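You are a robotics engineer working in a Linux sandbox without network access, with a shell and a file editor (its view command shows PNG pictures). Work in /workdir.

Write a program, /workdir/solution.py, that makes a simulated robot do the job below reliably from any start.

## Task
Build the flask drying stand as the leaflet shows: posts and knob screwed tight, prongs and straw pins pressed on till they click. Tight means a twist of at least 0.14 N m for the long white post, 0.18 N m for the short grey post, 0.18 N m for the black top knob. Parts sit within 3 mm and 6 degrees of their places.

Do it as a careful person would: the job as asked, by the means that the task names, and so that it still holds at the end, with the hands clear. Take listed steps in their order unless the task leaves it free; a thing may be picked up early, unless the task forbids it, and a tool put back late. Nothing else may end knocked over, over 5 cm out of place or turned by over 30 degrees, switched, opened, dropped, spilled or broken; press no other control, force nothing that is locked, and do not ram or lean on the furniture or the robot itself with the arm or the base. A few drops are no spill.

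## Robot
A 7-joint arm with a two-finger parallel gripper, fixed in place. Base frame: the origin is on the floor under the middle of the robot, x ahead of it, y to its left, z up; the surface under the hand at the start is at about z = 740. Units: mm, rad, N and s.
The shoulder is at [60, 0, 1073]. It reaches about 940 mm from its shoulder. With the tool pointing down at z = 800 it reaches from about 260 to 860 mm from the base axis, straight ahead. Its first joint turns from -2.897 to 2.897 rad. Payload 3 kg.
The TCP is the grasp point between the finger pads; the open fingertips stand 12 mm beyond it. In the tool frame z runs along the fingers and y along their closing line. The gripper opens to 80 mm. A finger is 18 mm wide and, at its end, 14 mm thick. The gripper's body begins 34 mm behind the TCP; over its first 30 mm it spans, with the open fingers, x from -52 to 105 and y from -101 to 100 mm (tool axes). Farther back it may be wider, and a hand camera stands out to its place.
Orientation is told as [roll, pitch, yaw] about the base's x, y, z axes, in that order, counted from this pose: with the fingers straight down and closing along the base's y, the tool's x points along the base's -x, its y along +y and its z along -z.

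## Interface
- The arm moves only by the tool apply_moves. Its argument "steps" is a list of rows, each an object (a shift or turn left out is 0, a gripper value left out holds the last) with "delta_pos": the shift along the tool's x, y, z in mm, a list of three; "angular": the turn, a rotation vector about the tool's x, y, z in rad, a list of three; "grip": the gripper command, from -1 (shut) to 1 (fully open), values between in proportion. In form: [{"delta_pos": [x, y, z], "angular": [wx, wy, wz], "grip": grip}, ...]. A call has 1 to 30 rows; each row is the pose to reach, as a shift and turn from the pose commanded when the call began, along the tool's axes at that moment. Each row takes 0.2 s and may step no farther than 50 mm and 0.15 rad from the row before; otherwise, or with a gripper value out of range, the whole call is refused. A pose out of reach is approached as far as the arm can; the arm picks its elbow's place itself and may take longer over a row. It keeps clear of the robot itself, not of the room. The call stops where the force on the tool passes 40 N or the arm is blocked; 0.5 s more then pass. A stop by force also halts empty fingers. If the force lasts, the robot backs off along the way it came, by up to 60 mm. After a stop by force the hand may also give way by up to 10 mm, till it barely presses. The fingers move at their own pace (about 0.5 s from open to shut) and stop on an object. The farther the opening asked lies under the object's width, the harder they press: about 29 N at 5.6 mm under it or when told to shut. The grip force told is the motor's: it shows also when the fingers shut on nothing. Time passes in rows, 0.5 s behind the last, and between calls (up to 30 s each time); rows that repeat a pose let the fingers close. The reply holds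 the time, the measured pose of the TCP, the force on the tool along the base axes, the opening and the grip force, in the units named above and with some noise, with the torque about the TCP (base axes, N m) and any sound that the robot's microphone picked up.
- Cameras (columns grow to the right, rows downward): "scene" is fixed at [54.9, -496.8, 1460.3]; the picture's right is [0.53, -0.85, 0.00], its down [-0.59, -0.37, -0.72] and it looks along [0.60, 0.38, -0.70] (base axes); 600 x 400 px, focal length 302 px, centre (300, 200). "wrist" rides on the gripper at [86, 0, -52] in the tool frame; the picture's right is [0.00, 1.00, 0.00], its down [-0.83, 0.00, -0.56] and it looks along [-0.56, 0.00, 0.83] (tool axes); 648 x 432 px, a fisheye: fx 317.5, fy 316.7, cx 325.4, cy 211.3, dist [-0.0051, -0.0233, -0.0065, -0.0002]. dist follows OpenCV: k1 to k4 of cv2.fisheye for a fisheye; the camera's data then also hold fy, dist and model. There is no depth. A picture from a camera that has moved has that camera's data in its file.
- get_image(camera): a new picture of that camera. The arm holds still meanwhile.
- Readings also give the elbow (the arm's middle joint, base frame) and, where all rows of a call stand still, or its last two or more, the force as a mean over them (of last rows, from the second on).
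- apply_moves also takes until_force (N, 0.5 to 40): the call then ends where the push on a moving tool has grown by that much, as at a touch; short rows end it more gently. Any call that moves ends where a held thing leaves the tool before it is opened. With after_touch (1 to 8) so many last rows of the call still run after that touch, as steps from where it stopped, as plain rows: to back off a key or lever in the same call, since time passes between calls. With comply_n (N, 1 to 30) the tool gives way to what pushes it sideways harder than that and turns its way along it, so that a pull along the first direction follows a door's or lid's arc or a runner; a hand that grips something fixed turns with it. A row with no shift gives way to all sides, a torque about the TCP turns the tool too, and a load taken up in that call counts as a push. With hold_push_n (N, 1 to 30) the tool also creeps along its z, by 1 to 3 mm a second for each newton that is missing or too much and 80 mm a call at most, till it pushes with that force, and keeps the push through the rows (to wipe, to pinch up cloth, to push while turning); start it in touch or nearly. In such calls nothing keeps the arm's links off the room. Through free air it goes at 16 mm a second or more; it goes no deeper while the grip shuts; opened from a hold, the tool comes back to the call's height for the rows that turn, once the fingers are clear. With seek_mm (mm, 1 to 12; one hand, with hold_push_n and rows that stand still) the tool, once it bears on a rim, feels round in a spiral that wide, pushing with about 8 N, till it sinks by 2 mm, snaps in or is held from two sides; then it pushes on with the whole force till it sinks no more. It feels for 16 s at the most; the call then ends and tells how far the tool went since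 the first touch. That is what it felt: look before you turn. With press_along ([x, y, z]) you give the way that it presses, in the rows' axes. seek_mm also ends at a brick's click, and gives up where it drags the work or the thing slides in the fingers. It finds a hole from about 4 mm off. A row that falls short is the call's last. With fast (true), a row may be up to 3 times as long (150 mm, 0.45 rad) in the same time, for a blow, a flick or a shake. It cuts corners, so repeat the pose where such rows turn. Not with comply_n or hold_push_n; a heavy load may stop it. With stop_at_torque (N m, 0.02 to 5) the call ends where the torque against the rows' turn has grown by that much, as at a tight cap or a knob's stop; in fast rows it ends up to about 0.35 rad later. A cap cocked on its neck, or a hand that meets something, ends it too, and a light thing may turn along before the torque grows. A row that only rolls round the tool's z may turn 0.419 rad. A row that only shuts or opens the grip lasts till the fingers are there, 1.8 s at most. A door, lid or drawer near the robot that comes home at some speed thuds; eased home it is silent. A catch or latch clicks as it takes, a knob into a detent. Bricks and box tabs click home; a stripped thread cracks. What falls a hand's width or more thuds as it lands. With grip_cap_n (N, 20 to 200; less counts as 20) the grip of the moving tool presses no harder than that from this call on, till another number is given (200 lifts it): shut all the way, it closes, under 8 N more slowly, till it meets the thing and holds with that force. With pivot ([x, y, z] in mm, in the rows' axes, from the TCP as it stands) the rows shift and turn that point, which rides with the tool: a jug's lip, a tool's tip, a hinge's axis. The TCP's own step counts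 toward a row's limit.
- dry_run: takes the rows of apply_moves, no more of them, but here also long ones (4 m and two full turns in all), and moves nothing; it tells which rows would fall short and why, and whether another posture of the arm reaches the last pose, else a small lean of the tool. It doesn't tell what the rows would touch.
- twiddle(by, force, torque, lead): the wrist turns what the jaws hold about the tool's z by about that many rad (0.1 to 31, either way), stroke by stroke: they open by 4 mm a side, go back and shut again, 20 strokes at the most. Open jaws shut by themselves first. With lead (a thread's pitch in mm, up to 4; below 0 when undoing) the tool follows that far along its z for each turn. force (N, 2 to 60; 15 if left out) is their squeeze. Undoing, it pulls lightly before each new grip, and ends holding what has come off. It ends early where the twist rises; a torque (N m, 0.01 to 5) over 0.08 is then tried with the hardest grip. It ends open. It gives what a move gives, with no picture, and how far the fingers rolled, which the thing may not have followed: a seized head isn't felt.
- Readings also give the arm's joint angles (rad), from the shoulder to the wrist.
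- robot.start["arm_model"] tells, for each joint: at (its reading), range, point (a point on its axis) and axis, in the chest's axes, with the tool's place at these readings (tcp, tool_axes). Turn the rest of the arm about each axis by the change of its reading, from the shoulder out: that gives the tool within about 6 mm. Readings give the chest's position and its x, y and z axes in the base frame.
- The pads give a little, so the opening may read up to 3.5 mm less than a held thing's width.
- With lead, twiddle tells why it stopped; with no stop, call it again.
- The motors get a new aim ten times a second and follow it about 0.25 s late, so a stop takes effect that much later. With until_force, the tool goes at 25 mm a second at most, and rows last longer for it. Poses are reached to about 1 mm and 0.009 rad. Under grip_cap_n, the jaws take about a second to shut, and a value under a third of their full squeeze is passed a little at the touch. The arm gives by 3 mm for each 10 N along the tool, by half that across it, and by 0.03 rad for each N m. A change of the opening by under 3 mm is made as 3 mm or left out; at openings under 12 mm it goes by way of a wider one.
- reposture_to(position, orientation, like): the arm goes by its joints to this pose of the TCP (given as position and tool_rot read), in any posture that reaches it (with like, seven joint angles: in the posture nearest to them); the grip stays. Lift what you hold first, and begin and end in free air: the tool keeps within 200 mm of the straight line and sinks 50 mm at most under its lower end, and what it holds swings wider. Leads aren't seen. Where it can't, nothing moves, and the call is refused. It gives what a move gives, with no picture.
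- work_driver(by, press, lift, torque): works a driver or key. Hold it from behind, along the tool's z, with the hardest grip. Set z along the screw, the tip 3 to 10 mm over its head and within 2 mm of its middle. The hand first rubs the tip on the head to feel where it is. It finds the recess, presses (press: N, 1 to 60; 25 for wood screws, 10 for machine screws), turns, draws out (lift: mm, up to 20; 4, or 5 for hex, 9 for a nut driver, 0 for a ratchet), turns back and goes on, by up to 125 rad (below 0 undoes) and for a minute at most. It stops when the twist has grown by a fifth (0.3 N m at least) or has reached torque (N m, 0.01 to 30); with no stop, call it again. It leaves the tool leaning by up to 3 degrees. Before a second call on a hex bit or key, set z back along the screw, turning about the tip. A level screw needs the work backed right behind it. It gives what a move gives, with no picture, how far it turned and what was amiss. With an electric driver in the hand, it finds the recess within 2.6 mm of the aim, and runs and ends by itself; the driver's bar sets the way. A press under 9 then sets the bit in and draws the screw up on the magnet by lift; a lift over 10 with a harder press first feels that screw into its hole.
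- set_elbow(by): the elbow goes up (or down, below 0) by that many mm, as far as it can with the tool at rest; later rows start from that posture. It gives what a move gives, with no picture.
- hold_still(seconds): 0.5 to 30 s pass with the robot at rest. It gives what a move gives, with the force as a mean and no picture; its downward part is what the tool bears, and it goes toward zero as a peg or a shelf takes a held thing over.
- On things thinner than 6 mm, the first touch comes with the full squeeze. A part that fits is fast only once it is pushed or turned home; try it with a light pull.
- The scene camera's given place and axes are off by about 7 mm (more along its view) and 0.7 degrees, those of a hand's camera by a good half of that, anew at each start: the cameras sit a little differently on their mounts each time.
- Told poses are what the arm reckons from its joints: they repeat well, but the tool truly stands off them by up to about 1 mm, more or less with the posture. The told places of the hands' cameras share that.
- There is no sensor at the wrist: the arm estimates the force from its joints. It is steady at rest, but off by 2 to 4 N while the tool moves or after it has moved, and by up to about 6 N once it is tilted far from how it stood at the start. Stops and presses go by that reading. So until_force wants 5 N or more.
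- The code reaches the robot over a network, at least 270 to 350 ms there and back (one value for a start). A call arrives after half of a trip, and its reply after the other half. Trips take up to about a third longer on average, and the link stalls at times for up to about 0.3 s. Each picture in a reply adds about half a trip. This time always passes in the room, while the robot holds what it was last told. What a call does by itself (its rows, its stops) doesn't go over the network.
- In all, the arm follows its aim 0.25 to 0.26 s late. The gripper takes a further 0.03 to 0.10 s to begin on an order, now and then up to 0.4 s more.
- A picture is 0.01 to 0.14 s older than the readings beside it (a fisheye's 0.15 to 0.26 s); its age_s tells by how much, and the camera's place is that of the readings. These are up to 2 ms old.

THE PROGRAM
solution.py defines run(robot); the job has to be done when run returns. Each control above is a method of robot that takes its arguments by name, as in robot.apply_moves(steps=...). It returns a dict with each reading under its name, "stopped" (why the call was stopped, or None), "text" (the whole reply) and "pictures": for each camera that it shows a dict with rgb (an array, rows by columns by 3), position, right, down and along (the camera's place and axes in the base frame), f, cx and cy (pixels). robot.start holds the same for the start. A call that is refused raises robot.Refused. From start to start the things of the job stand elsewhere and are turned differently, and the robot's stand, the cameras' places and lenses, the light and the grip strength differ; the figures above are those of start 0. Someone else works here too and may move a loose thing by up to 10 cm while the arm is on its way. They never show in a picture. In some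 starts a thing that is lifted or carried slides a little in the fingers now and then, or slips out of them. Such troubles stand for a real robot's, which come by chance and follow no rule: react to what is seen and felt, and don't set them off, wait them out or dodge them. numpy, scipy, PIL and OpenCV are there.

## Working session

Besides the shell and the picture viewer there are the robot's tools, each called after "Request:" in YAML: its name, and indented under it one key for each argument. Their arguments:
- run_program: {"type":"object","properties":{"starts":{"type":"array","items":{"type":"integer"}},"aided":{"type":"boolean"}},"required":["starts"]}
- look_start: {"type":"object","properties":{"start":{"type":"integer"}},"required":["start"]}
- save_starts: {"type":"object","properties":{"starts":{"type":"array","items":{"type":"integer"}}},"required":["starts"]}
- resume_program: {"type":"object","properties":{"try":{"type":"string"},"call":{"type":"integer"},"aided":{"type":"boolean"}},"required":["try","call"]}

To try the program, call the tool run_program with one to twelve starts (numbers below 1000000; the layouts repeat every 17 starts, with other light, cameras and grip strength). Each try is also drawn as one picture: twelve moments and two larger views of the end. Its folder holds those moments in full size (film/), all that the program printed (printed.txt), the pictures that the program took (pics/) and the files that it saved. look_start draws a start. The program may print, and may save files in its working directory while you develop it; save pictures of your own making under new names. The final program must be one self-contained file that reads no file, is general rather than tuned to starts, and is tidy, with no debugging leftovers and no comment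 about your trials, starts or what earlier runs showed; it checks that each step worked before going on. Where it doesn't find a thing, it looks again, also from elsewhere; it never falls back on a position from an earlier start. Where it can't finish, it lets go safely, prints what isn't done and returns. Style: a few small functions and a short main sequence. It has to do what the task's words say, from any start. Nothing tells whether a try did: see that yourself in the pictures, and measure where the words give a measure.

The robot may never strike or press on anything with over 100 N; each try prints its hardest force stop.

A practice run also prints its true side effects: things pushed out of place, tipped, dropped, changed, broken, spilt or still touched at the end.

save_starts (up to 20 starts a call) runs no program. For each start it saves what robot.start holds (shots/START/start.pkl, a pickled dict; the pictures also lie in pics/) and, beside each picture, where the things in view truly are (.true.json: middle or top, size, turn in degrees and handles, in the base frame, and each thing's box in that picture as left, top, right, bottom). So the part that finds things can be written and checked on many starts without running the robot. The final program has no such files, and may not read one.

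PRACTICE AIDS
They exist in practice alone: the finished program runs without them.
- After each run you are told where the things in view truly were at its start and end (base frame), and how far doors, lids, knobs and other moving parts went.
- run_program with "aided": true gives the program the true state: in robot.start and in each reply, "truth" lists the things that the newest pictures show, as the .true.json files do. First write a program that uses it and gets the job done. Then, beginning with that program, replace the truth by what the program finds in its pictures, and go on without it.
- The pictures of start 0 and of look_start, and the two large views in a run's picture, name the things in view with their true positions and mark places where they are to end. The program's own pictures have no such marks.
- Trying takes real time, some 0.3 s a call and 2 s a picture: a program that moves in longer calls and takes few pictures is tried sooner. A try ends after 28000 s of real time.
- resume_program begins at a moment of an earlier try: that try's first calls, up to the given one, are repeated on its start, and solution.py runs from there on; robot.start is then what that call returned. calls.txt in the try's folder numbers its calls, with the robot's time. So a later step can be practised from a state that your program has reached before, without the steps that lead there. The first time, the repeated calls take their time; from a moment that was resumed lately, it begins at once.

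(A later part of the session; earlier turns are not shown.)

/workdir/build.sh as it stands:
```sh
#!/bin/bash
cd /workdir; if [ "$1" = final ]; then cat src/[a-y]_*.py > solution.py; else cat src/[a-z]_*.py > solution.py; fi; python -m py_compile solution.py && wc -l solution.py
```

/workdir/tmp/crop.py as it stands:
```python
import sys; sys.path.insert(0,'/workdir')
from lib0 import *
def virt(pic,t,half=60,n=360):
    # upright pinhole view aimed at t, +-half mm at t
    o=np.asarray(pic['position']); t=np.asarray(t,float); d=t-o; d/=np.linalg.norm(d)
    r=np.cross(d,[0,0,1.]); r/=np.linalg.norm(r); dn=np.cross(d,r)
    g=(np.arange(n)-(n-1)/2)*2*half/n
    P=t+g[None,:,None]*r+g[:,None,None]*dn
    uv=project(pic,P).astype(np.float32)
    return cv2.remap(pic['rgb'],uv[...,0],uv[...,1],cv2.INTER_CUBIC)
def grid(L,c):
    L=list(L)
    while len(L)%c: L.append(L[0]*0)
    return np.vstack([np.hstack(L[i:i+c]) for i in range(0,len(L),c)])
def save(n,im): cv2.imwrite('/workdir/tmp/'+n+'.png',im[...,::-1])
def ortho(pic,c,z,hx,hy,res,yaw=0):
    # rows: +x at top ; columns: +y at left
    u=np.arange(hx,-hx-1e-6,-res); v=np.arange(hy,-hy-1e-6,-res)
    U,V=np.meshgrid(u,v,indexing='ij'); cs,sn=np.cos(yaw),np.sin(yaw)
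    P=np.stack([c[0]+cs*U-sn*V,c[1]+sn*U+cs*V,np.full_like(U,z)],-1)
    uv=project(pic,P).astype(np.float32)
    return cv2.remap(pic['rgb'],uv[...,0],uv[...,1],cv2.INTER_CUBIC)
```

```bash
cd /workdir; sed -n '740,790p;838,917p' runs/043_start81/log.txt | cut -c1-190
```

```text
[ 527 p 88 t 941.6] > carry_out (12, 'flask prong')
[ 527 p 88 t 941.6] > fetch 
[ 527 p 88 t 941.6] > pick_up ('flask prong', array([625.18, 435.93, 740.  ]), (0, 0), array([625.18, 435.93, 858.  ,   0.66,   0.  ]), array([677.82, 192.47, 896.  ,  -0.22,   0.  ]), 25)
[ 528 p 88 t 943.4]      apply 1  [678.4 -32.1 952. ] [0.   0.01 0.3 ] F [ 0.  0. -1.] Tz -0.24 w 30.2 j [ 0.21  0.36 -0.28  1.92  0.12  0.89 -0.43]  
[ 529 p 88 t 947.7]      apply 17  [622.4 435.2 980.8] [ 0.   -0.    0.66] F [-1. -2.  2.] Tz -0.16 w 30.2 j [ 0.68  0.59 -0.02  1.46  0.02  1.09 -0.01]  
[ 530 p 89 t 947.7]     pic
[ 530 p 89 t 947.7] < target [625.18 436.28 740.  ] 0.271
[ 531 p 89 t 950.0]      apply 5  [625.1 436.  903.4] [ 0.   -0.    0.66] F [-0. -2.  1.] Tz -0.04 w 30.2 j [ 0.67  0.69 -0.01  1.5   0.02  0.95 -0.01]  
[ 532 p 90 t 950.0]     pic
[ 532 p 90 t 950.0] < target [624.93 436.01 740.  ] 0.271
[ 533 p 90 t 952.2]      apply 4  [624.4 435.6 871.3] [ 0.   -0.    0.66] F [-1.  0.  3.] Tz -0.04 w 30.2 j [ 0.67  0.73 -0.01  1.51  0.02  0.9  -0.01]  
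[ 534 p 90 t 953.6]      apply 3  [625.1 434.7 859.2] [ 0.   -0.    0.66] F [-1. -1.  2.] Tz 0.0 w 30.2 j [ 0.67  0.75 -0.01  1.51  0.02  0.88 -0.01]  
[ 535 p 90 t 954.8]      apply 2  [625.  436.6 859. ] [ 0.   -0.    0.66] F [-1. -2. -0.] Tz 0.05 w 30.2 j [ 0.67  0.76 -0.01  1.5   0.02  0.88 -0.01]  
[ 536 p 90 t 956.0]      apply 1  [625.  436.6 859.1] [ 0.   -0.    0.66] F [-1. -2. -0.] Tz 0.05 w 11.2 j [ 0.67  0.76 -0.01  1.5   0.01  0.88 -0.01]  
[ 537 p 90 t 957.4]      apply 3  [625.1 436.7 873.8] [ 0.   -0.    0.66] F [-2. -0.  0.] Tz -0.23 w 11.2 j [ 0.67  0.73 -0.01  1.5   0.01  0.9  -0.01]  
[ 537 p 90 t 957.4] < fetch -0.22159159099387127 [  0.65  -0.35 118.05]
[ 537 p 90 t 957.4] > line_up 
[ 538 p 90 t 961.0]      apply 13  [679.9 193.3 938.4] [ 0.01  0.   -0.22] F [-2. -1.  0.] Tz -0.16 w 11.2 j [ 0.52  0.46 -0.24  1.8   0.14  0.9   0.43]  
[ 539 p 91 t 961.0]     pic
[ 539 p 91 t 961.0] > see_held 
[ 539 p 91 t 961.0] < see_held True [  0.64  -0.33 118.04]
[ 540 p 91 t 963.1]      apply 3  [678.7 193.7 915.1] [ 0.    0.   -0.22] F [-1.  0.  3.] Tz -0.05 w 11.2 j [ 0.52  0.49 -0.24  1.82  0.15  0.85  0.42]  
[ 541 p 92 t 963.1]     pic
[ 541 p 92 t 963.1] > see_held 
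[ 541 p 92 t 963.1] < see_held True [  0.68  -0.58 118.06]
[ 542 p 92 t 965.0]      apply 2  [678.7 193.7 915.1] [ 0.    0.   -0.22] F [-1.  0.  3.] Tz -0.06 w 11.2 j [ 0.52  0.49 -0.24  1.82  0.15  0.85  0.42]  
[ 542 p 92 t 965.0] < line_up [678.93 193.   896.06  -0.22  -0.  ] [  0.68  -0.58 118.06]
[ 542 p 92 t 965.0] < base [723.54  80.6  740.  ] 0.0015
[ 542 p 92 t 965.0] > engage 
[ 543 p 92 t 967.4]      apply 13 {'until_force': 10} [678.4 195.1 911.3] [ 0.    0.   -0.22] F [-1. -1.  4.] Tz -0.03 w 11.2 j [ 0.52  0.5  -0.23  1.82  0.15  0.84  0.43] stopped in row 8: 
[ 544 p 92 t 969.3]      apply 10 {'until_force': 10} [678.7 194.8 911.3] [ 0.    0.   -0.21] F [-3.  0.  2.] Tz -0.07 w 11.2 j [ 0.51  0.5  -0.23  1.82  0.15  0.84  0.42] stopped in row 5: 
[ 545 p 92 t 970.7]      apply 3  [677.4 194.8 913.5] [ 0.    0.   -0.23] F [-2.  1. -0.] Tz -0.11 w 11.2 j [ 0.52  0.49 -0.23  1.82  0.15  0.84  0.43]  
[ 546 p 92 t 971.9]      apply 2  [678.7 193.7 913. ] [ 0.    0.   -0.23] F [-1.  0. -0.] Tz -0.12 w 11.2 j [ 0.52  0.49 -0.23  1.82  0.15  0.84  0.43]  
[ 547 p 92 t 973.6]      apply 11 {'until_force': 10} [678.8 194.1 911.3] [-0.    0.01 -0.23] F [-4. -1.  2.] Tz -0.08 w 11.2 j [ 0.52  0.5  -0.23  1.81  0.15  0.85  0.44] stopped in row 5: 
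[ 548 p 92 t 975.4]      apply 10 {'until_force': 10} [679.3 194.6 911.3] [-0.    0.01 -0.23] F [-4.  0.  2.] Tz -0.09 w 11.2 j [ 0.52  0.5  -0.23  1.81  0.15  0.85  0.44] stopped in row 5: 
[ 549 p 92 t 976.6]      apply 2  [680.  193.6 913.2] [-0.    0.01 -0.23] F [-4.  0.  0.] Tz -0.17 w 11.2 j [ 0.51  0.5  -0.23  1.81  0.15  0.86  0.44]  
[ 550 p 92 t 977.9]      apply 2  [679.4 192.  913.8] [-0.    0.01 -0.23] F [-2.  1.  1.] Tz -0.13 w 11.2 j [ 0.51  0.5  -0.23  1.81  0.15  0.86  0.43]  
[ 551 p 92 t 980.0]      apply 12 {'until_force': 10} [679.8 192.4 911.3] [ 0.    0.01 -0.23] F [-2. -1.  2.] Tz -0.08 w 11.2 j [ 0.51  0.5  -0.23  1.81  0.15  0.86  0.44] stopped in row 7: 
[ 552 p 92 t 981.8]      apply 10 {'until_force': 10} [681.1 193.1 911.2] [-0.    0.01 -0.23] F [-4. -0.  1.] Tz -0.14 w 11.2 j [ 0.51  0.5  -0.23  1.8   0.15  0.86  0.44] stopped in row 5: 
[ 553 p 92 t 983.0]      apply 2  [680.3 192.8 913. ] [-0.    0.01 -0.23] F [-4.  0. -0.] Tz -0.21 w 11.2 j [ 0.51  0.5  -0.23  1.8   0.14  0.86  0.44]  
[ 554 p 92 t 984.2]      apply 2  [679.2 194.4 913.2] [-0.    0.01 -0.23] F [-2. -0.  1.] Tz -0.18 w 11.2 j [ 0.51  0.5  -0.23  1.81  0.14  0.86  0.44]  
[ 555 p 92 t 986.4]      apply 12 {'until_force': 10} [679.2 194.3 911.2] [-0.01  0.01 -0.23] F [-2. -2.  1.] Tz -0.18 w 11.2 j [ 0.51  0.5  -0.23  1.81  0.14  0.86  0.44] stopped in row 7: 
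[ 556 p 92 t 988.2]      apply 10 {'until_force': 10} [678.4 194.2 911.4] [-0.    0.01 -0.23] F [-1. -1.  1.] Tz -0.14 w 11.2 j [ 0.51  0.5  -0.23  1.81  0.15  0.86  0.44] stopped in row 5: 
[ 557 p 92 t 989.6]      apply 3  [677.7 194.4 912.9] [ 0.    0.   -0.22] F [-2. -0. -1.] Tz -0.13 w 11.2 j [ 0.51  0.49 -0.23  1.82  0.14  0.85  0.44]  
[ 558 p 92 t 990.8]      apply 2  [676.1 193.  913.1] [ 0.    0.   -0.22] F [-2.  1.  0.] Tz -0.12 w 11.2 j [ 0.51  0.48 -0.23  1.83  0.14  0.84  0.43]  
[ 559 p 92 t 992.8]      apply 11 {'until_force': 10} [675.4 192.6 911.4] [ 0.    0.   -0.22] F [0. 2. 2.] Tz -0.1 w 11.2 j [ 0.51  0.49 -0.23  1.83  0.14  0.84  0.43] stopped in row 6: the 
[ 560 p 92 t 994.5]      apply 10 {'until_force': 10} [675.6 192.8 911.4] [ 0.    0.   -0.22] F [-2.  1.  3.] Tz -0.08 w 11.2 j [ 0.51  0.49 -0.23  1.83  0.14  0.84  0.43] stopped in row 5: 
[ 561 p 92 t 995.7]      apply 2  [675.2 193.6 913.4] [ 0.    0.   -0.22] F [-1.  1.  0.] Tz -0.17 w 11.2 j [ 0.51  0.48 -0.23  1.83  0.14  0.84  0.44]  
[ 562 p 92 t 996.9]      apply 2  [679.8 192.  913. ] [ 0.    0.   -0.22] F [-1. -0.  0.] Tz -0.1 w 11.2 j [ 0.5   0.5  -0.23  1.81  0.14  0.85  0.43]  
[ 563 p 92 t 998.1]      apply 2  [680.7 192.6 913.1] [ 0.    0.   -0.22] F [-2. -0.  1.] Tz -0.09 w 11.2 j [ 0.5   0.5  -0.23  1.81  0.14  0.85  0.43]  
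[ 564 p 92 t1000.0]      apply 11 {'until_force': 10} [682.  192.7 911.2] [-0.    0.01 -0.22] F [-1. -1.  3.] Tz -0.06 w 11.2 j [ 0.5   0.51 -0.22  1.79  0.15  0.87  0.43] stopped in row 6: 
[ 612 p 92 t1074.1]      apply 2  [674.5 192.  913.3] [ 0.   -0.   -0.22] F [-1.  0.  1.] Tz 0.02 w 11.2 j [ 0.48  0.47 -0.2   1.84  0.12  0.83  0.45]  
[ 613 p 92 t1075.3]      apply 2  [673.9 193.1 913.2] [ 0.   -0.   -0.22] F [ 1. -0.  1.] Tz 0.0 w 11.2 j [ 0.48  0.47 -0.2   1.84  0.12  0.83  0.45]  
[ 614 p 92 t1076.5]      apply 2  [675.5 192.8 913.1] [ 0.   -0.   -0.22] F [-1. -2. -0.] Tz -0.03 w 11.2 j [ 0.48  0.48 -0.2   1.84  0.12  0.83  0.45]  
[ 615 p 92 t1078.6]      apply 11 {'until_force': 10} [676.5 193.3 911.2] [ 0.   -0.   -0.22] F [-2. -2.  1.] Tz -0.04 w 11.2 j [ 0.48  0.48 -0.2   1.83  0.12  0.83  0.45] stopped in row 6: 
[ 616 p 92 t1080.4]      apply 10 {'until_force': 10} [676.6 193.2 911.2] [ 0.   -0.   -0.22] F [-1. -0.  1.] Tz -0.13 w 11.2 j [ 0.48  0.48 -0.19  1.83  0.12  0.83  0.45] stopped in row 5: 
[ 616 p 92 t1080.4] ! engage the flask prong does not go on
[ 616 p 92 t1080.4] ! carry_out the flask prong does not go on
[ 616 p 92 t1080.4] > recover 
[ 617 p 92 t1082.0]      apply 4  [676.3 192.8 966.7] [ 0.   -0.   -0.22] F [-0.  1. -2.] Tz -0.21 w 11.2 j [ 0.48  0.4  -0.2   1.8   0.1   0.94  0.46]  
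[ 617 p 92 t1082.0] > set_aside 
[ 618 p 92 t1085.4]      apply 12  [503.4 243.6 888.7] [-0.01 -0.    0.5 ] F [-0.  0.  0.] Tz -0.02 w 11.2 j [ 0.56  0.17 -0.05  2.38  0.01  0.58 -0.01]  
[ 619 p 93 t1085.4]     pic
[ 619 p 93 t1085.4] > see_held 
[ 619 p 93 t1085.4] < see_held False [ 12.79  -0.18 118.86]
[ 620 p 93 t1087.4]      apply 3  [507.4 246.1 875.8] [ 0.   -0.07  0.5 ] F [ 0. -1.  2.] Tz -0.07 w 11.2 j [ 0.55  0.2  -0.04  2.41  0.02  0.46 -0.02]  
[ 621 p 93 t1090.4]      apply 11 {'until_force': 10} [507.  246.3 859.6] [ 0.   -0.07  0.5 ] F [-0. -0.  2.] Tz -0.12 w 11.2 j [ 0.55  0.24 -0.04  2.41  0.02  0.42 -0.02]  
[ 622 p 93 t1091.6]      apply 1  [507.  246.3 859.8] [ 0.   -0.07  0.5 ] F [-0. -0.  2.] Tz -0.12 w 30.0 j [ 0.55  0.24 -0.04  2.41  0.02  0.42 -0.02]  
[ 623 p 93 t1093.4]      apply 5  [506.2 246.3 904.7] [ 0.   -0.07  0.5 ] F [-2. -0. -2.] Tz -0.35 w 30.0 j [ 0.55  0.13 -0.04  2.41  0.01  0.53 -0.01]  
[ 623 p 93 t1093.4] > take_stock 
[ 624 p 93 t1096.6]      apply 12  [ 520.1    0.2 1081.4] [0.  0.3 0. ] F [-2. -2.  2.] Tz -0.27 w 30.0 j [ 0.27 -0.09 -0.26  2.1  -0.02  1.43  0.02]  
[ 625 p 93 t1098.0]      apply 1  [ 520.1    0.2 1081.4] [-0.   0.3  0. ] F [-2. -2.  2.] Tz -0.27 w 79.8 j [ 0.27 -0.09 -0.26  2.1  -0.02  1.43  0.02]  
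[ 626 p 93 t1100.6]      apply 9  [ 499.   330.6 1080.1] [-0.   0.3  0. ] F [-1. -2.  2.] Tz -0.1 w 79.8 j [0.53 0.15 0.06 1.82 0.15 1.43 0.55]  
[ 627 p 94 t1100.6]     pic
[ 628 p 94 t1103.7]      apply 9  [ 521.3    0.5 1082.1] [0.  0.3 0. ] F [-2.  2.  0.] Tz 0.02 w 79.8 j [ 0.22 -0.08 -0.21  2.09 -0.02  1.43  0.01]  
[ 629 p 95 t1103.7]     pic
[ 630 p 95 t1106.8]      apply 9  [ 500.9 -330.1 1082.1] [0.  0.3 0. ] F [-1. -0. -0.] Tz -0.14 w 79.8 j [-0.12  0.17 -0.5   1.81 -0.09  1.43 -0.6 ]  
[ 631 p 96 t1106.8]     pic
[ 632 p 96 t1109.1]      apply 5  [ 661.6 -328.8 1080.6] [0.   0.   0.01] F [-3. -1.  0.] Tz -0.15 w 79.8 j [-0.18  0.46 -0.41  1.45  0.18  1.28 -0.61]  
[ 633 p 97 t1109.1]     pic
[ 634 p 97 t1112.9]      apply 9  [ 678.3   -0.2 1080.1] [0.   0.   0.01] F [-1. -1.  2.] Tz -0.16 w 79.8 j [ 0.21  0.21 -0.23  1.77  0.05  1.16 -0.04]  
[ 635 p 98 t1112.9]     pic
[ 636 p 98 t1116.1]      apply 9  [ 658.5  329.3 1080.1] [-0.    0.    0.01] F [ 0. -1.  2.] Tz -0.23 w 79.8 j [ 0.56  0.42 -0.07  1.46  0.03  1.26  0.48]  
[ 637 p 99 t1116.1]     pic
[ 637 p 99 t1116.1] < base [722.74  80.33 740.  ] 0.0011626000252732151 leaflet [901.4   81.04 740.  ] mount [0.35 3.15 7.33 0.   0.   0.01] [0.   0.   1.05]
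[ 637 p 99 t1116.1] <   prong tip  [ 551.19 -263.67  740.  ] 0.0
[ 637 p 99 t1116.1] <   prong tip  [ 550.35 -162.22  740.  ] 0.0
[ 637 p 99 t1116.1] <   prong tip  [624.71 336.64 740.  ] 0.0
[ 637 p 99 t1116.1] <   prong tip  [ 744.8  -103.52  740.  ] 0.0
[ 637 p 99 t1116.1] <   flask prong  [500.28 242.39 740.  ] 0.0
[ 637 p 99 t1116.1] > stand_up 
[ 637 p 99 t1116.1] > carry_out (12, 'flask prong')
[ 637 p 99 t1116.1] > fetch 
[ 637 p 99 t1116.1] > pick_up ('flask prong', array([500.28, 242.39, 740.  ]), (0, 0), array([500.28, 242.39, 858.  ,   0.5 ,   0.  ]), array([677.61, 192.27, 896.  ,  -0.22,   0.  ]), 25)
[ 638 p 99 t1147.7]      apply 1  [ 658.5  329.1 1080.2] [-0.    0.    0.01] F [ 0. -1.  2.] Tz -0.21 w 30.2 j [ 0.56  0.42 -0.07  1.46  0.03  1.26  0.48]  
[ 639 p 99 t1151.0]      apply 12  [501.4 240.5 979.6] [ 0.   -0.    0.51] F [-2. -2.  1.] Tz -0.05 w 30.2 j [ 0.53 -0.01 -0.03  2.34  0.    0.81 -0.01]  
[ 640 p100 t1151.0]     pic
[ 640 p100 t1151.0] < target [500.97 242.73 740.  ] 0.0
[ 641 p100 t1153.3]      apply 5  [500.6 243.2 904.6] [ 0.   -0.    0.51] F [-3. -3.  1.] Tz -0.14 w 30.2 j [ 0.52  0.13 -0.02  2.39  0.01  0.62 -0.01]  
[ 642 p101 t1153.3]     pic
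[ 642 p101 t1153.3] < target [500.96 242.88 740.  ] 0.0
[ 643 p101 t1155.5]      apply 4  [500.6 243.  871.7] [ 0.   -0.    0.51] F [ 0. -1.  1.] Tz -0.07 w 30.2 j [ 0.52  0.21 -0.01  2.39  0.01  0.54 -0.01]  
[ 644 p101 t1156.9]      apply 3  [500.4 243.2 859.8] [ 0.   -0.    0.51] F [1. 1. 3.] Tz 0.07 w 30.2 j [ 0.52  0.24 -0.01  2.39  0.01  0.51 -0.01]  
[ 645 p101 t1158.1]      apply 1  [500.4 243.1 859.8] [ 0.   -0.    0.51] F [1. 1. 3.] Tz 0.07 w 11.2 j [ 0.52  0.24 -0.01  2.39  0.01  0.51 -0.01]  
[ 646 p101 t1159.5]      apply 3  [500.2 243.1 874.6] [ 0.   -0.    0.51] F [-2. -0.  0.] Tz -0.17 w 11.2 j [ 0.52  0.2  -0.01  2.39  0.01  0.55 -0.01]  
[ 646 p101 t1159.5] < fetch -0.22179340591327257 [  0.09  -0.   118.75]
[ 646 p101 t1159.5] > line_up 
[ 647 p101 t1162.7]      apply 12  [676.8 192.9 941. ] [ 0.   -0.01 -0.22] F [-1. -0. -0.] Tz -0.22 w 11.2 j [ 0.48  0.44 -0.2   1.82  0.1   0.88  0.46]  
[ 648 p102 t1162.7]     pic
[ 648 p102 t1162.7] > see_held 
[ 648 p102 t1162.7] < see_held True [  0.28  -0.81 118.84]
[ 649 p102 t1164.8]      apply 3  [677.5 194.1 916.1] [ 0.   -0.01 -0.22] F [-0.  1. -0.] Tz -0.17 w 10.9 j [ 0.48  0.48 -0.19  1.83  0.11  0.84  0.45]  
[ 650 p103 t1164.8]     pic
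[ 650 p103 t1164.8] > see_held 
[ 650 p103 t1164.8] < see_held True [ -0.2   -0.85 118.61]
[ 651 p103 t1166.7]      apply 2  [677.5 194.1 916.1] [ 0.   -0.01 -0.22] F [-0.  1. -0.] Tz -0.18 w 10.9 j [ 0.48  0.48 -0.19  1.83  0.11  0.84  0.45]  
[ 652 p103 t1167.9]      apply 2  [677.5 194.  915. ] [ 0.   -0.01 -0.22] F [-2.  0.  2.] Tz -0.19 w 11.2 j [ 0.48  0.48 -0.19  1.83  0.11  0.84  0.45]  
[ 652 p103 t1167.9] < line_up [677.73 193.56 896.61  -0.22  -0.  ] [ -0.2   -0.85 118.61]
[ 652 p103 t1167.9] < base [723.34  80.64 740.  ] 0.0013
[ 652 p103 t1167.9] > engage 
[ 653 p103 t1171.1]      apply 12 {'until_force': 10} [678.  194.1 898.9] [ 0.   -0.01 -0.22] F [-2.  1.  6.] Tz -0.12 w 11.2 j [ 0.47  0.51 -0.18  1.83  0.12  0.81  0.45]  
[ 654 p103 t1172.7]      apply 4 {'hold_push_n': 16} [678.6 194.1 898.5] [ 0.   -0.01 -0.22] F [-3. -1. 16.] Tz -0.11 w 11.2 j [ 0.47  0.51 -0.18  1.83  0.12  0.8   0.45]  
[ 655 p103 t1173.7]      apply 1  [677.8 194.1 898.7] [ 0.   -0.01 -0.22] F [ 1. -1.  5.] Tz -0.16 w 11.2 j [ 0.47  0.5  -0.18  1.84  0.11  0.8   0.45]  
[ 656 p103 t1175.3]      apply 4 {'hold_push_n': 22} [678.7 193.1 897.5] [ 0.   -0.01 -0.22] F [-1. -5. 18.] Tz -0.09 w 11.2 j [ 0.47  0.51 -0.18  1.83  0.12  0.8   0.45]  heard: snap
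[ 657 p103 t1176.3]      apply 1  [678.5 193.1 897.5] [ 0.   -0.01 -0.22] F [ 5. -4. -0.] Tz -0.09 w 11.2 j [ 0.47  0.51 -0.18  1.84  0.12  0.8   0.45]  
[ 658 p103 t1177.9]      apply 4 {'hold_push_n': 16} [678.6 193.1 897.5] [ 0.   -0.01 -0.22] F [-1. -5. 16.] Tz -0.08 w 11.2 j [ 0.47  0.51 -0.18  1.83  0.12  0.8   0.45]  
[ 659 p103 t1178.9]      apply 1  [678.5 193.1 897.5] [ 0.   -0.01 -0.22] F [ 4. -4.  3.] Tz -0.09 w 11.2 j [ 0.47  0.51 -0.18  1.84  0.12  0.8   0.45]  
[ 660 p103 t1180.6]      apply 1  [678.5 193.  897.4] [ 0.   -0.01 -0.22] F [ 1. -1.  2.] Tz -0.12 w 30.2 j [ 0.47  0.51 -0.18  1.84  0.12  0.8   0.45]  
[ 661 p103 t1182.2]      apply 4  [677.1 193.8 951.8] [ 0.   -0.01 -0.22] F [-0.  0.  0.] Tz -0.11 w 30.2 j [ 0.48  0.42 -0.19  1.81  0.09  0.9   0.47]  
[ 662 p104 t1182.2]     pic
[ 662 p104 t1182.2] > carry_out (13, 'prong tip')
```

```bash
cd /workdir; sed -n '578,775p' runs/043_start85/log.txt | grep -v "  apply\|    pic" | cut -c1-190;  sed -n '1151,1180p' runs/043_start85/log.txt | grep -v "  apply\|    pic" | cut -c1-190; cat tmp/dv.py
```

```text
[ 414 p 68 t 831.9] ! carry_out the brush cup slipped out of the fingers
[ 414 p 68 t 831.9] > recover 
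[ 416 p 68 t 834.8] > take_stock 
[ 454 p 86 t 957.1] < base [726.91 -19.97 740.  ] 0.0018413949112575112 leaflet [906.43 -20.42 740.  ] mount [ 1.07  3.49  1.68  0.    0.   -0.  ] [0.   0.   1.39]
[ 454 p 86 t 957.1] <   prong tip  [ 649.83 -300.    740.  ] 0.0
[ 454 p 86 t 957.1] <   prong tip  [481.47 148.06 740.  ] 0.0
[ 454 p 86 t 957.1] <   prong tip  [878.39 294.54 740.  ] 0.0
[ 454 p 86 t 957.1] <   straw pin  [505.31 244.43 740.  ] 0.0
[ 454 p 86 t 957.1] <   straw pin  [719.38 248.52 740.  ] 0.0
[ 454 p 86 t 957.1] <   flask prong  [ 487.79 -399.04  740.  ] 0.0
[ 454 p 86 t 957.1] <   flask prong  [ 540.04 -266.13  740.  ] 0.0
[ 454 p 86 t 957.1] <   flask prong  [789.27 278.78 740.  ] 0.0
[ 454 p 86 t 957.1] <   flask prong LYING [550.55 179.06 740.  ] -0.29
[ 454 p 86 t 957.1] <   brush cup LYING [681.21 292.25 740.  ] -0.79
[ 454 p 86 t 957.1] > stand_up 
[ 456 p 87 t 991.4] > pick_up ('straw pin', array([719.38, 248.52, 740.  ]), (0, 0), array([719.38, 248.52, 825.  ,   0.36,   0.  ]), array([384.  , 316.  , 825.  ,   0.77,   0.  ]), 14)
[ 459 p 88 t 998.5] < target [719.79 248.54 740.  ] 0.0
[ 461 p 89 t1001.1] < target [719.14 248.49 740.  ] 0.0
[ 465 p 89 t1008.0] > set_aside 
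[ 467 p 90 t1012.2] > see_held 
[ 467 p 90 t1012.2] < see_held True [-0.12 -0.61 84.85]
[ 471 p 90 t1020.4] > pick_up ('flask prong', array([789.27, 278.78, 740.  ]), (0, 0), array([789.27, 278.78, 858.  ,   0.37,   0.  ]), array([384.  , 436.  , 858.  ,   0.93,   0.  ]), 25)
[ 474 p 91 t1026.8] < target [789.94 278.98 740.  ] 0.0
[ 476 p 92 t1029.3] < target [788.76 278.29 740.  ] 0.0
[ 480 p 92 t1036.0] > set_aside 
[ 482 p 93 t1040.6] > see_held 
[ 482 p 93 t1040.6] < see_held True [ -0.33  -0.6  118.07]
[ 488 p 93 t1055.2]      set_e 0 {'by': 100} [689.6 283.4 867.5] [ 0.   -0.5   2.35] F [-0.  2.  1.] Tz -0.13 w 30.2 j [ 0.15  0.83  0.23  1.38  0.29  1.2  -2.17]  
[ 489 p 94 t1055.2] > pick_up ('brush cup', array([681.21, 292.25, 740.  ]), (-0.5, 0), array([689.87, 283.58, 765.85,   2.36,  -0.5 ]), array([554.83, 339.73, 788.  ,  -0.09,   1.07]), 25)
[ 492 p 95 t1059.1] < target [681.46 292.41 740.  ] 2.357
[ 494 p 96 t1061.8] < target [681.79 292.24 740.  ] 2.358
[ 500 p 96 t1071.9] > set_aside 
[ 503 p 97 t1079.6] > see_held 
[ 503 p 97 t1079.6] < see_held True [-41.73  -0.18  25.1 ]
[ 507 p 97 t1088.2] > pick_up ('flask prong', array([550.55, 179.06, 740.  ]), (0.6, 0), array([507.72, 192.04, 756.99,  -0.29,   0.6 ]), array([761.5 , 395.25, 756.99,   2.76,   0.6 ]), 8)
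[ 510 p 98 t1093.2] < target [550.22 178.49 740.  ] -0.292
[ 512 p 99 t1095.9] < target [549.46 178.68 740.  ] -0.289
[ 516 p 99 t1102.7] > set_aside 
[ 519 p100 t1110.8] > see_held 
[ 519 p100 t1110.8] < see_held False [-57.5   -1.6   14.39]
[ 523 p100 t1118.7] > pick_up ('flask prong', array([720.43, 412.22, 740.  ]), (0.16, 0), array([761.92, 395.43, 755.28,   2.76,   0.16]), array([ 330.36, -304.4 ,  755.28,    1.44,    0.16]
[ 526 p101 t1122.9] < target [719.38 415.12 740.  ] 2.741
[ 528 p102 t1125.4] < target [719.64 415.33 740.  ] 2.743
[ 532 p102 t1131.8] > set_aside 
[ 535 p103 t1140.7] > see_held 
[ 535 p103 t1140.7] < see_held True [-49.89  -1.43   8.21]
[ 541 p103 t1154.3] > pick_up ('flask prong', array([ 337.03, -260.25,  740.  ]), (-0.5, 0), array([ 331.39, -304.65,  756.85,    1.44,   -0.5 ]), array([ 384.99, -264.99,  794.59,   -1.37, 
[ 544 p104 t1157.5] < target [ 336.84 -262.97  740.  ] 1.447
[ 546 p105 t1160.1] < target [ 336.84 -262.89  740.  ] 1.443
[ 550 p105 t1166.8] > set_aside 
[ 553 p106 t1175.8] > see_held 
[ 553 p106 t1175.8] < see_held True [-47.14   0.69  28.41]
[ 557 p106 t1185.2] > carry_out (6, 'brush cup')
[ 557 p106 t1185.2] > fetch 
[ 557 p106 t1185.2] > pick_up ('brush cup', array([552.96, 340.05, 740.  ]), (-0.45, 0), array([552.96, 340.05, 800.  ,   0.6 ,  -0.45]), array([676.91, -20.06, 838.  ,  -0.03,  -0.45]), 11)
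[ 796 p156 t1589.1] > carry_out (16, 'prong tip')
[ 796 p156 t1589.1] > fetch 
[ 796 p156 t1589.1] ! fetch no prong tip is to be seen
[ 796 p156 t1589.1] ! carry_out no prong tip is to be seen
[ 796 p156 t1589.1] > recover 
[ 798 p156 t1592.7] > take_stock 
[ 812 p162 t1615.1] < base [726.97 -20.03 740.  ] 0.0012368075174670231 leaflet [906.43 -20.42 740.  ] mount [ 1.07  3.49  1.68  0.    0.   -0.  ] [0.   0.   1.39]
[ 812 p162 t1615.1] <   prong tip  [725.3  293.46 740.  ] 0.0
[ 812 p162 t1615.1] > stand_up 
[ 812 p162 t1615.1] > carry_out (16, 'prong tip')
[ 812 p162 t1615.1] > fetch 
[ 812 p162 t1615.1] > pick_up ('prong tip', array([725.3 , 293.46, 740.  ]), (0, 0), array([725.3 , 293.46, 754.  ,   0.42,   0.  ]), array([681.83,  91.91, 920.  ,   0.15,   0.  ]), 14)
import sys,pickle,json,glob,importlib,os
sys.path.insert(0,'/workdir/tmp')
src=''.join(open(f).read() for f in sorted(glob.glob('/workdir/src/[a-y]_*.py')))
exec(compile(src,'all','exec'))
from crop import save, grid as tile
from st import truth
np.set_printoptions(precision=2,suppress=True,linewidth=200)
def tool_of(p):
    A=np.c_[p['right'],p['down'],p['along']]; C=np.array([[0,1,0],[-0.8290,0,-0.5592],[-0.5592,0,0.8290]]).T
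    T=np.eye(4); T[:3,:3]=Rotation.from_matrix(A@C.T).as_matrix(); T[:3,3]=np.array(p['position'])-T[:3,:3]@[86,0,-52]; return T
def mkview(p,mount=np.zeros(6),w=80):
    v=View(p,tool_of(p),w,mount); v.rgb=p['rgb']; return v
def loadpic(f):
    j=json.load(open(f.replace('.png','.json'))); j['rgb']=cv2.imread(f)[...,::-1].copy(); return j
def zoom(v,things,n=420,half=None,edges=False):
    P=np.vstack(things[0].pieces()[:len(things[0].kind.body)]); uv=v.project(P); c=(uv.min(0)+uv.max(0))/2; half=half or (uv.max(0)-uv.min(0)).max()/2*1.25+4
    s=n/2/half; M=np.array([[-s,0,n/2+s*c[0]],[0,-s,n/2+s*c[1]]])
    im=cv2.warpAffine(v.rgb,M,(n,n),flags=cv2.INTER_CUBIC)
    for t in things:
        p,nn,m=v.outline(t,half/25)
        for q in v.project(p): cv2.circle(im,tuple(np.round((M@[*q,1])*16).astype(int)),18,(255,0,0),-1,cv2.LINE_AA,4)
    return im
def overlay(v,things):
    im=v.rgb.copy(); im[v.free==0]//=2
    for t in things:
        for q in v.project(v.outline(t)[0]): 
            x,y=np.round(q).astype(int)
            if 0<=x<648 and 0<=y<432: im[y,x]=(255,0,0)
    return im[::-1,::-1].copy()
from scipy.spatial import cKDTree
def measure(v,t,reach=2.5):
    p,n,px,w=edges_near(v,t,reach); k=w>0.5; return px[k],n[k]
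def icp(v,t,obs):
    px,n0=obs
    if not len(px): return np.zeros(0)
    p,n,m=v.outline(t,1); uv=v.project(p); d,i=cKDTree(np.c_[uv,3*n]).query(np.c_[px,3*n0]); return np.clip(((uv[i]-px)*n[i]).sum(1),-4,4)
def survey_of(s):
    m=np.load(f'/workdir/tmp/m{s}.npy'); P=pickle.load(open(f'/workdir/runs/011_start{s}/P.pkl','rb'))
    return [mkview(p,m[:6]) for p in P],Thing(BASE,frame(m[6],m[7],740,m[8]))

NAMES={'green prong tip':TIP,'brush cup':CUP,'green lid dish':DISH,'flask prong':PRONG,'straw pin':PIN,'long white post':LONG_POST,'short grey post':GREY_POST,'white drip tray':TRAY,'black top knob':KNOB,'seal hanger':HANGER}
DBG=[]
K={k.name:k for k in PARTS+(BASE,LEAFLET)}; K.update({k.name+'_':f for k,f in FALLEN.items()})
def world(s): return [Thing(K[n],f) for n,f in pickle.load(open(f'/workdir/tmp/w{s}.pkl','rb'))]
def topview(W,title='',extra=None,sc=0.55):
    im=np.full((int(760*sc),int(1200*sc),3),255,np.uint8); c=W[0].at
    px=lambda P:np.c_[(c[1]+600-P[:,1])*sc,(c[0]+280-P[:,0])*sc].astype(np.int32)
    col={'light':(150,150,150),'black':(0,0,0),'grey':(90,90,90),'green':(40,130,60),'lime':(100,230,0),'orange':(255,130,0)}
    for t in W:
        for p in t.pieces(): cv2.fillConvexPoly(im,cv2.convexHull(px(p)),(80,80,255) if t.kind is PRONG else (220,220,160) if t.kind is LEAFLET else col[t.kind.colour])
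    if extra is not None:
        for q in px(extra): cv2.circle(im,tuple(q),0,(255,0,0))
    cv2.circle(im,tuple(px(SHOULDER[None])[0]),int(795*sc),(255,0,0)); cv2.putText(im,title,(5,20),0,0.6,(0,0,0)); return im
CAL={**pickle.load(open('/workdir/tmp/cal0.pkl','rb')),**pickle.load(open('/workdir/tmp/cal1.pkl','rb'))}
def snaps(run,by=None,pics=None):
    d=f'/workdir/runs/{run}'; F=sorted([f for f in glob.glob(d+'/pics/*.png') if not f.endswith('000_scene.png')],key=lambda f:int(os.path.basename(f).split('_')[0])); mk=lambda L:[Thing(K[n],f.copy()) for n,f in L]
    for s in pickle.load(open(d+'/snaps.pkl','rb')):
        if by and s['by'] not in by: continue
        if pics is not None and s['pic'] not in pics: continue
        if run in CAL:
            off=np.array([0,0,CAL[run][1][2,3]-740]); s=dict(s,mount=CAL[run][0],offset=off,tool=frame(*-off)@s['tool'])
        p=loadpic(F[s['pic']]); p['position']=p['position']-s['offset']; v=View(p,s['tool'],s['w'],s['mount']); v.rgb=p['rgb']
        s=dict(s,fixed=mk(s['fixed']),loose=mk(s['loose']),held=(mk(s['held']) or [None])[0]); s['view']=v
        yield s
```

```bash
cd /workdir; ./build.sh
```

```text
1381 solution.py
```

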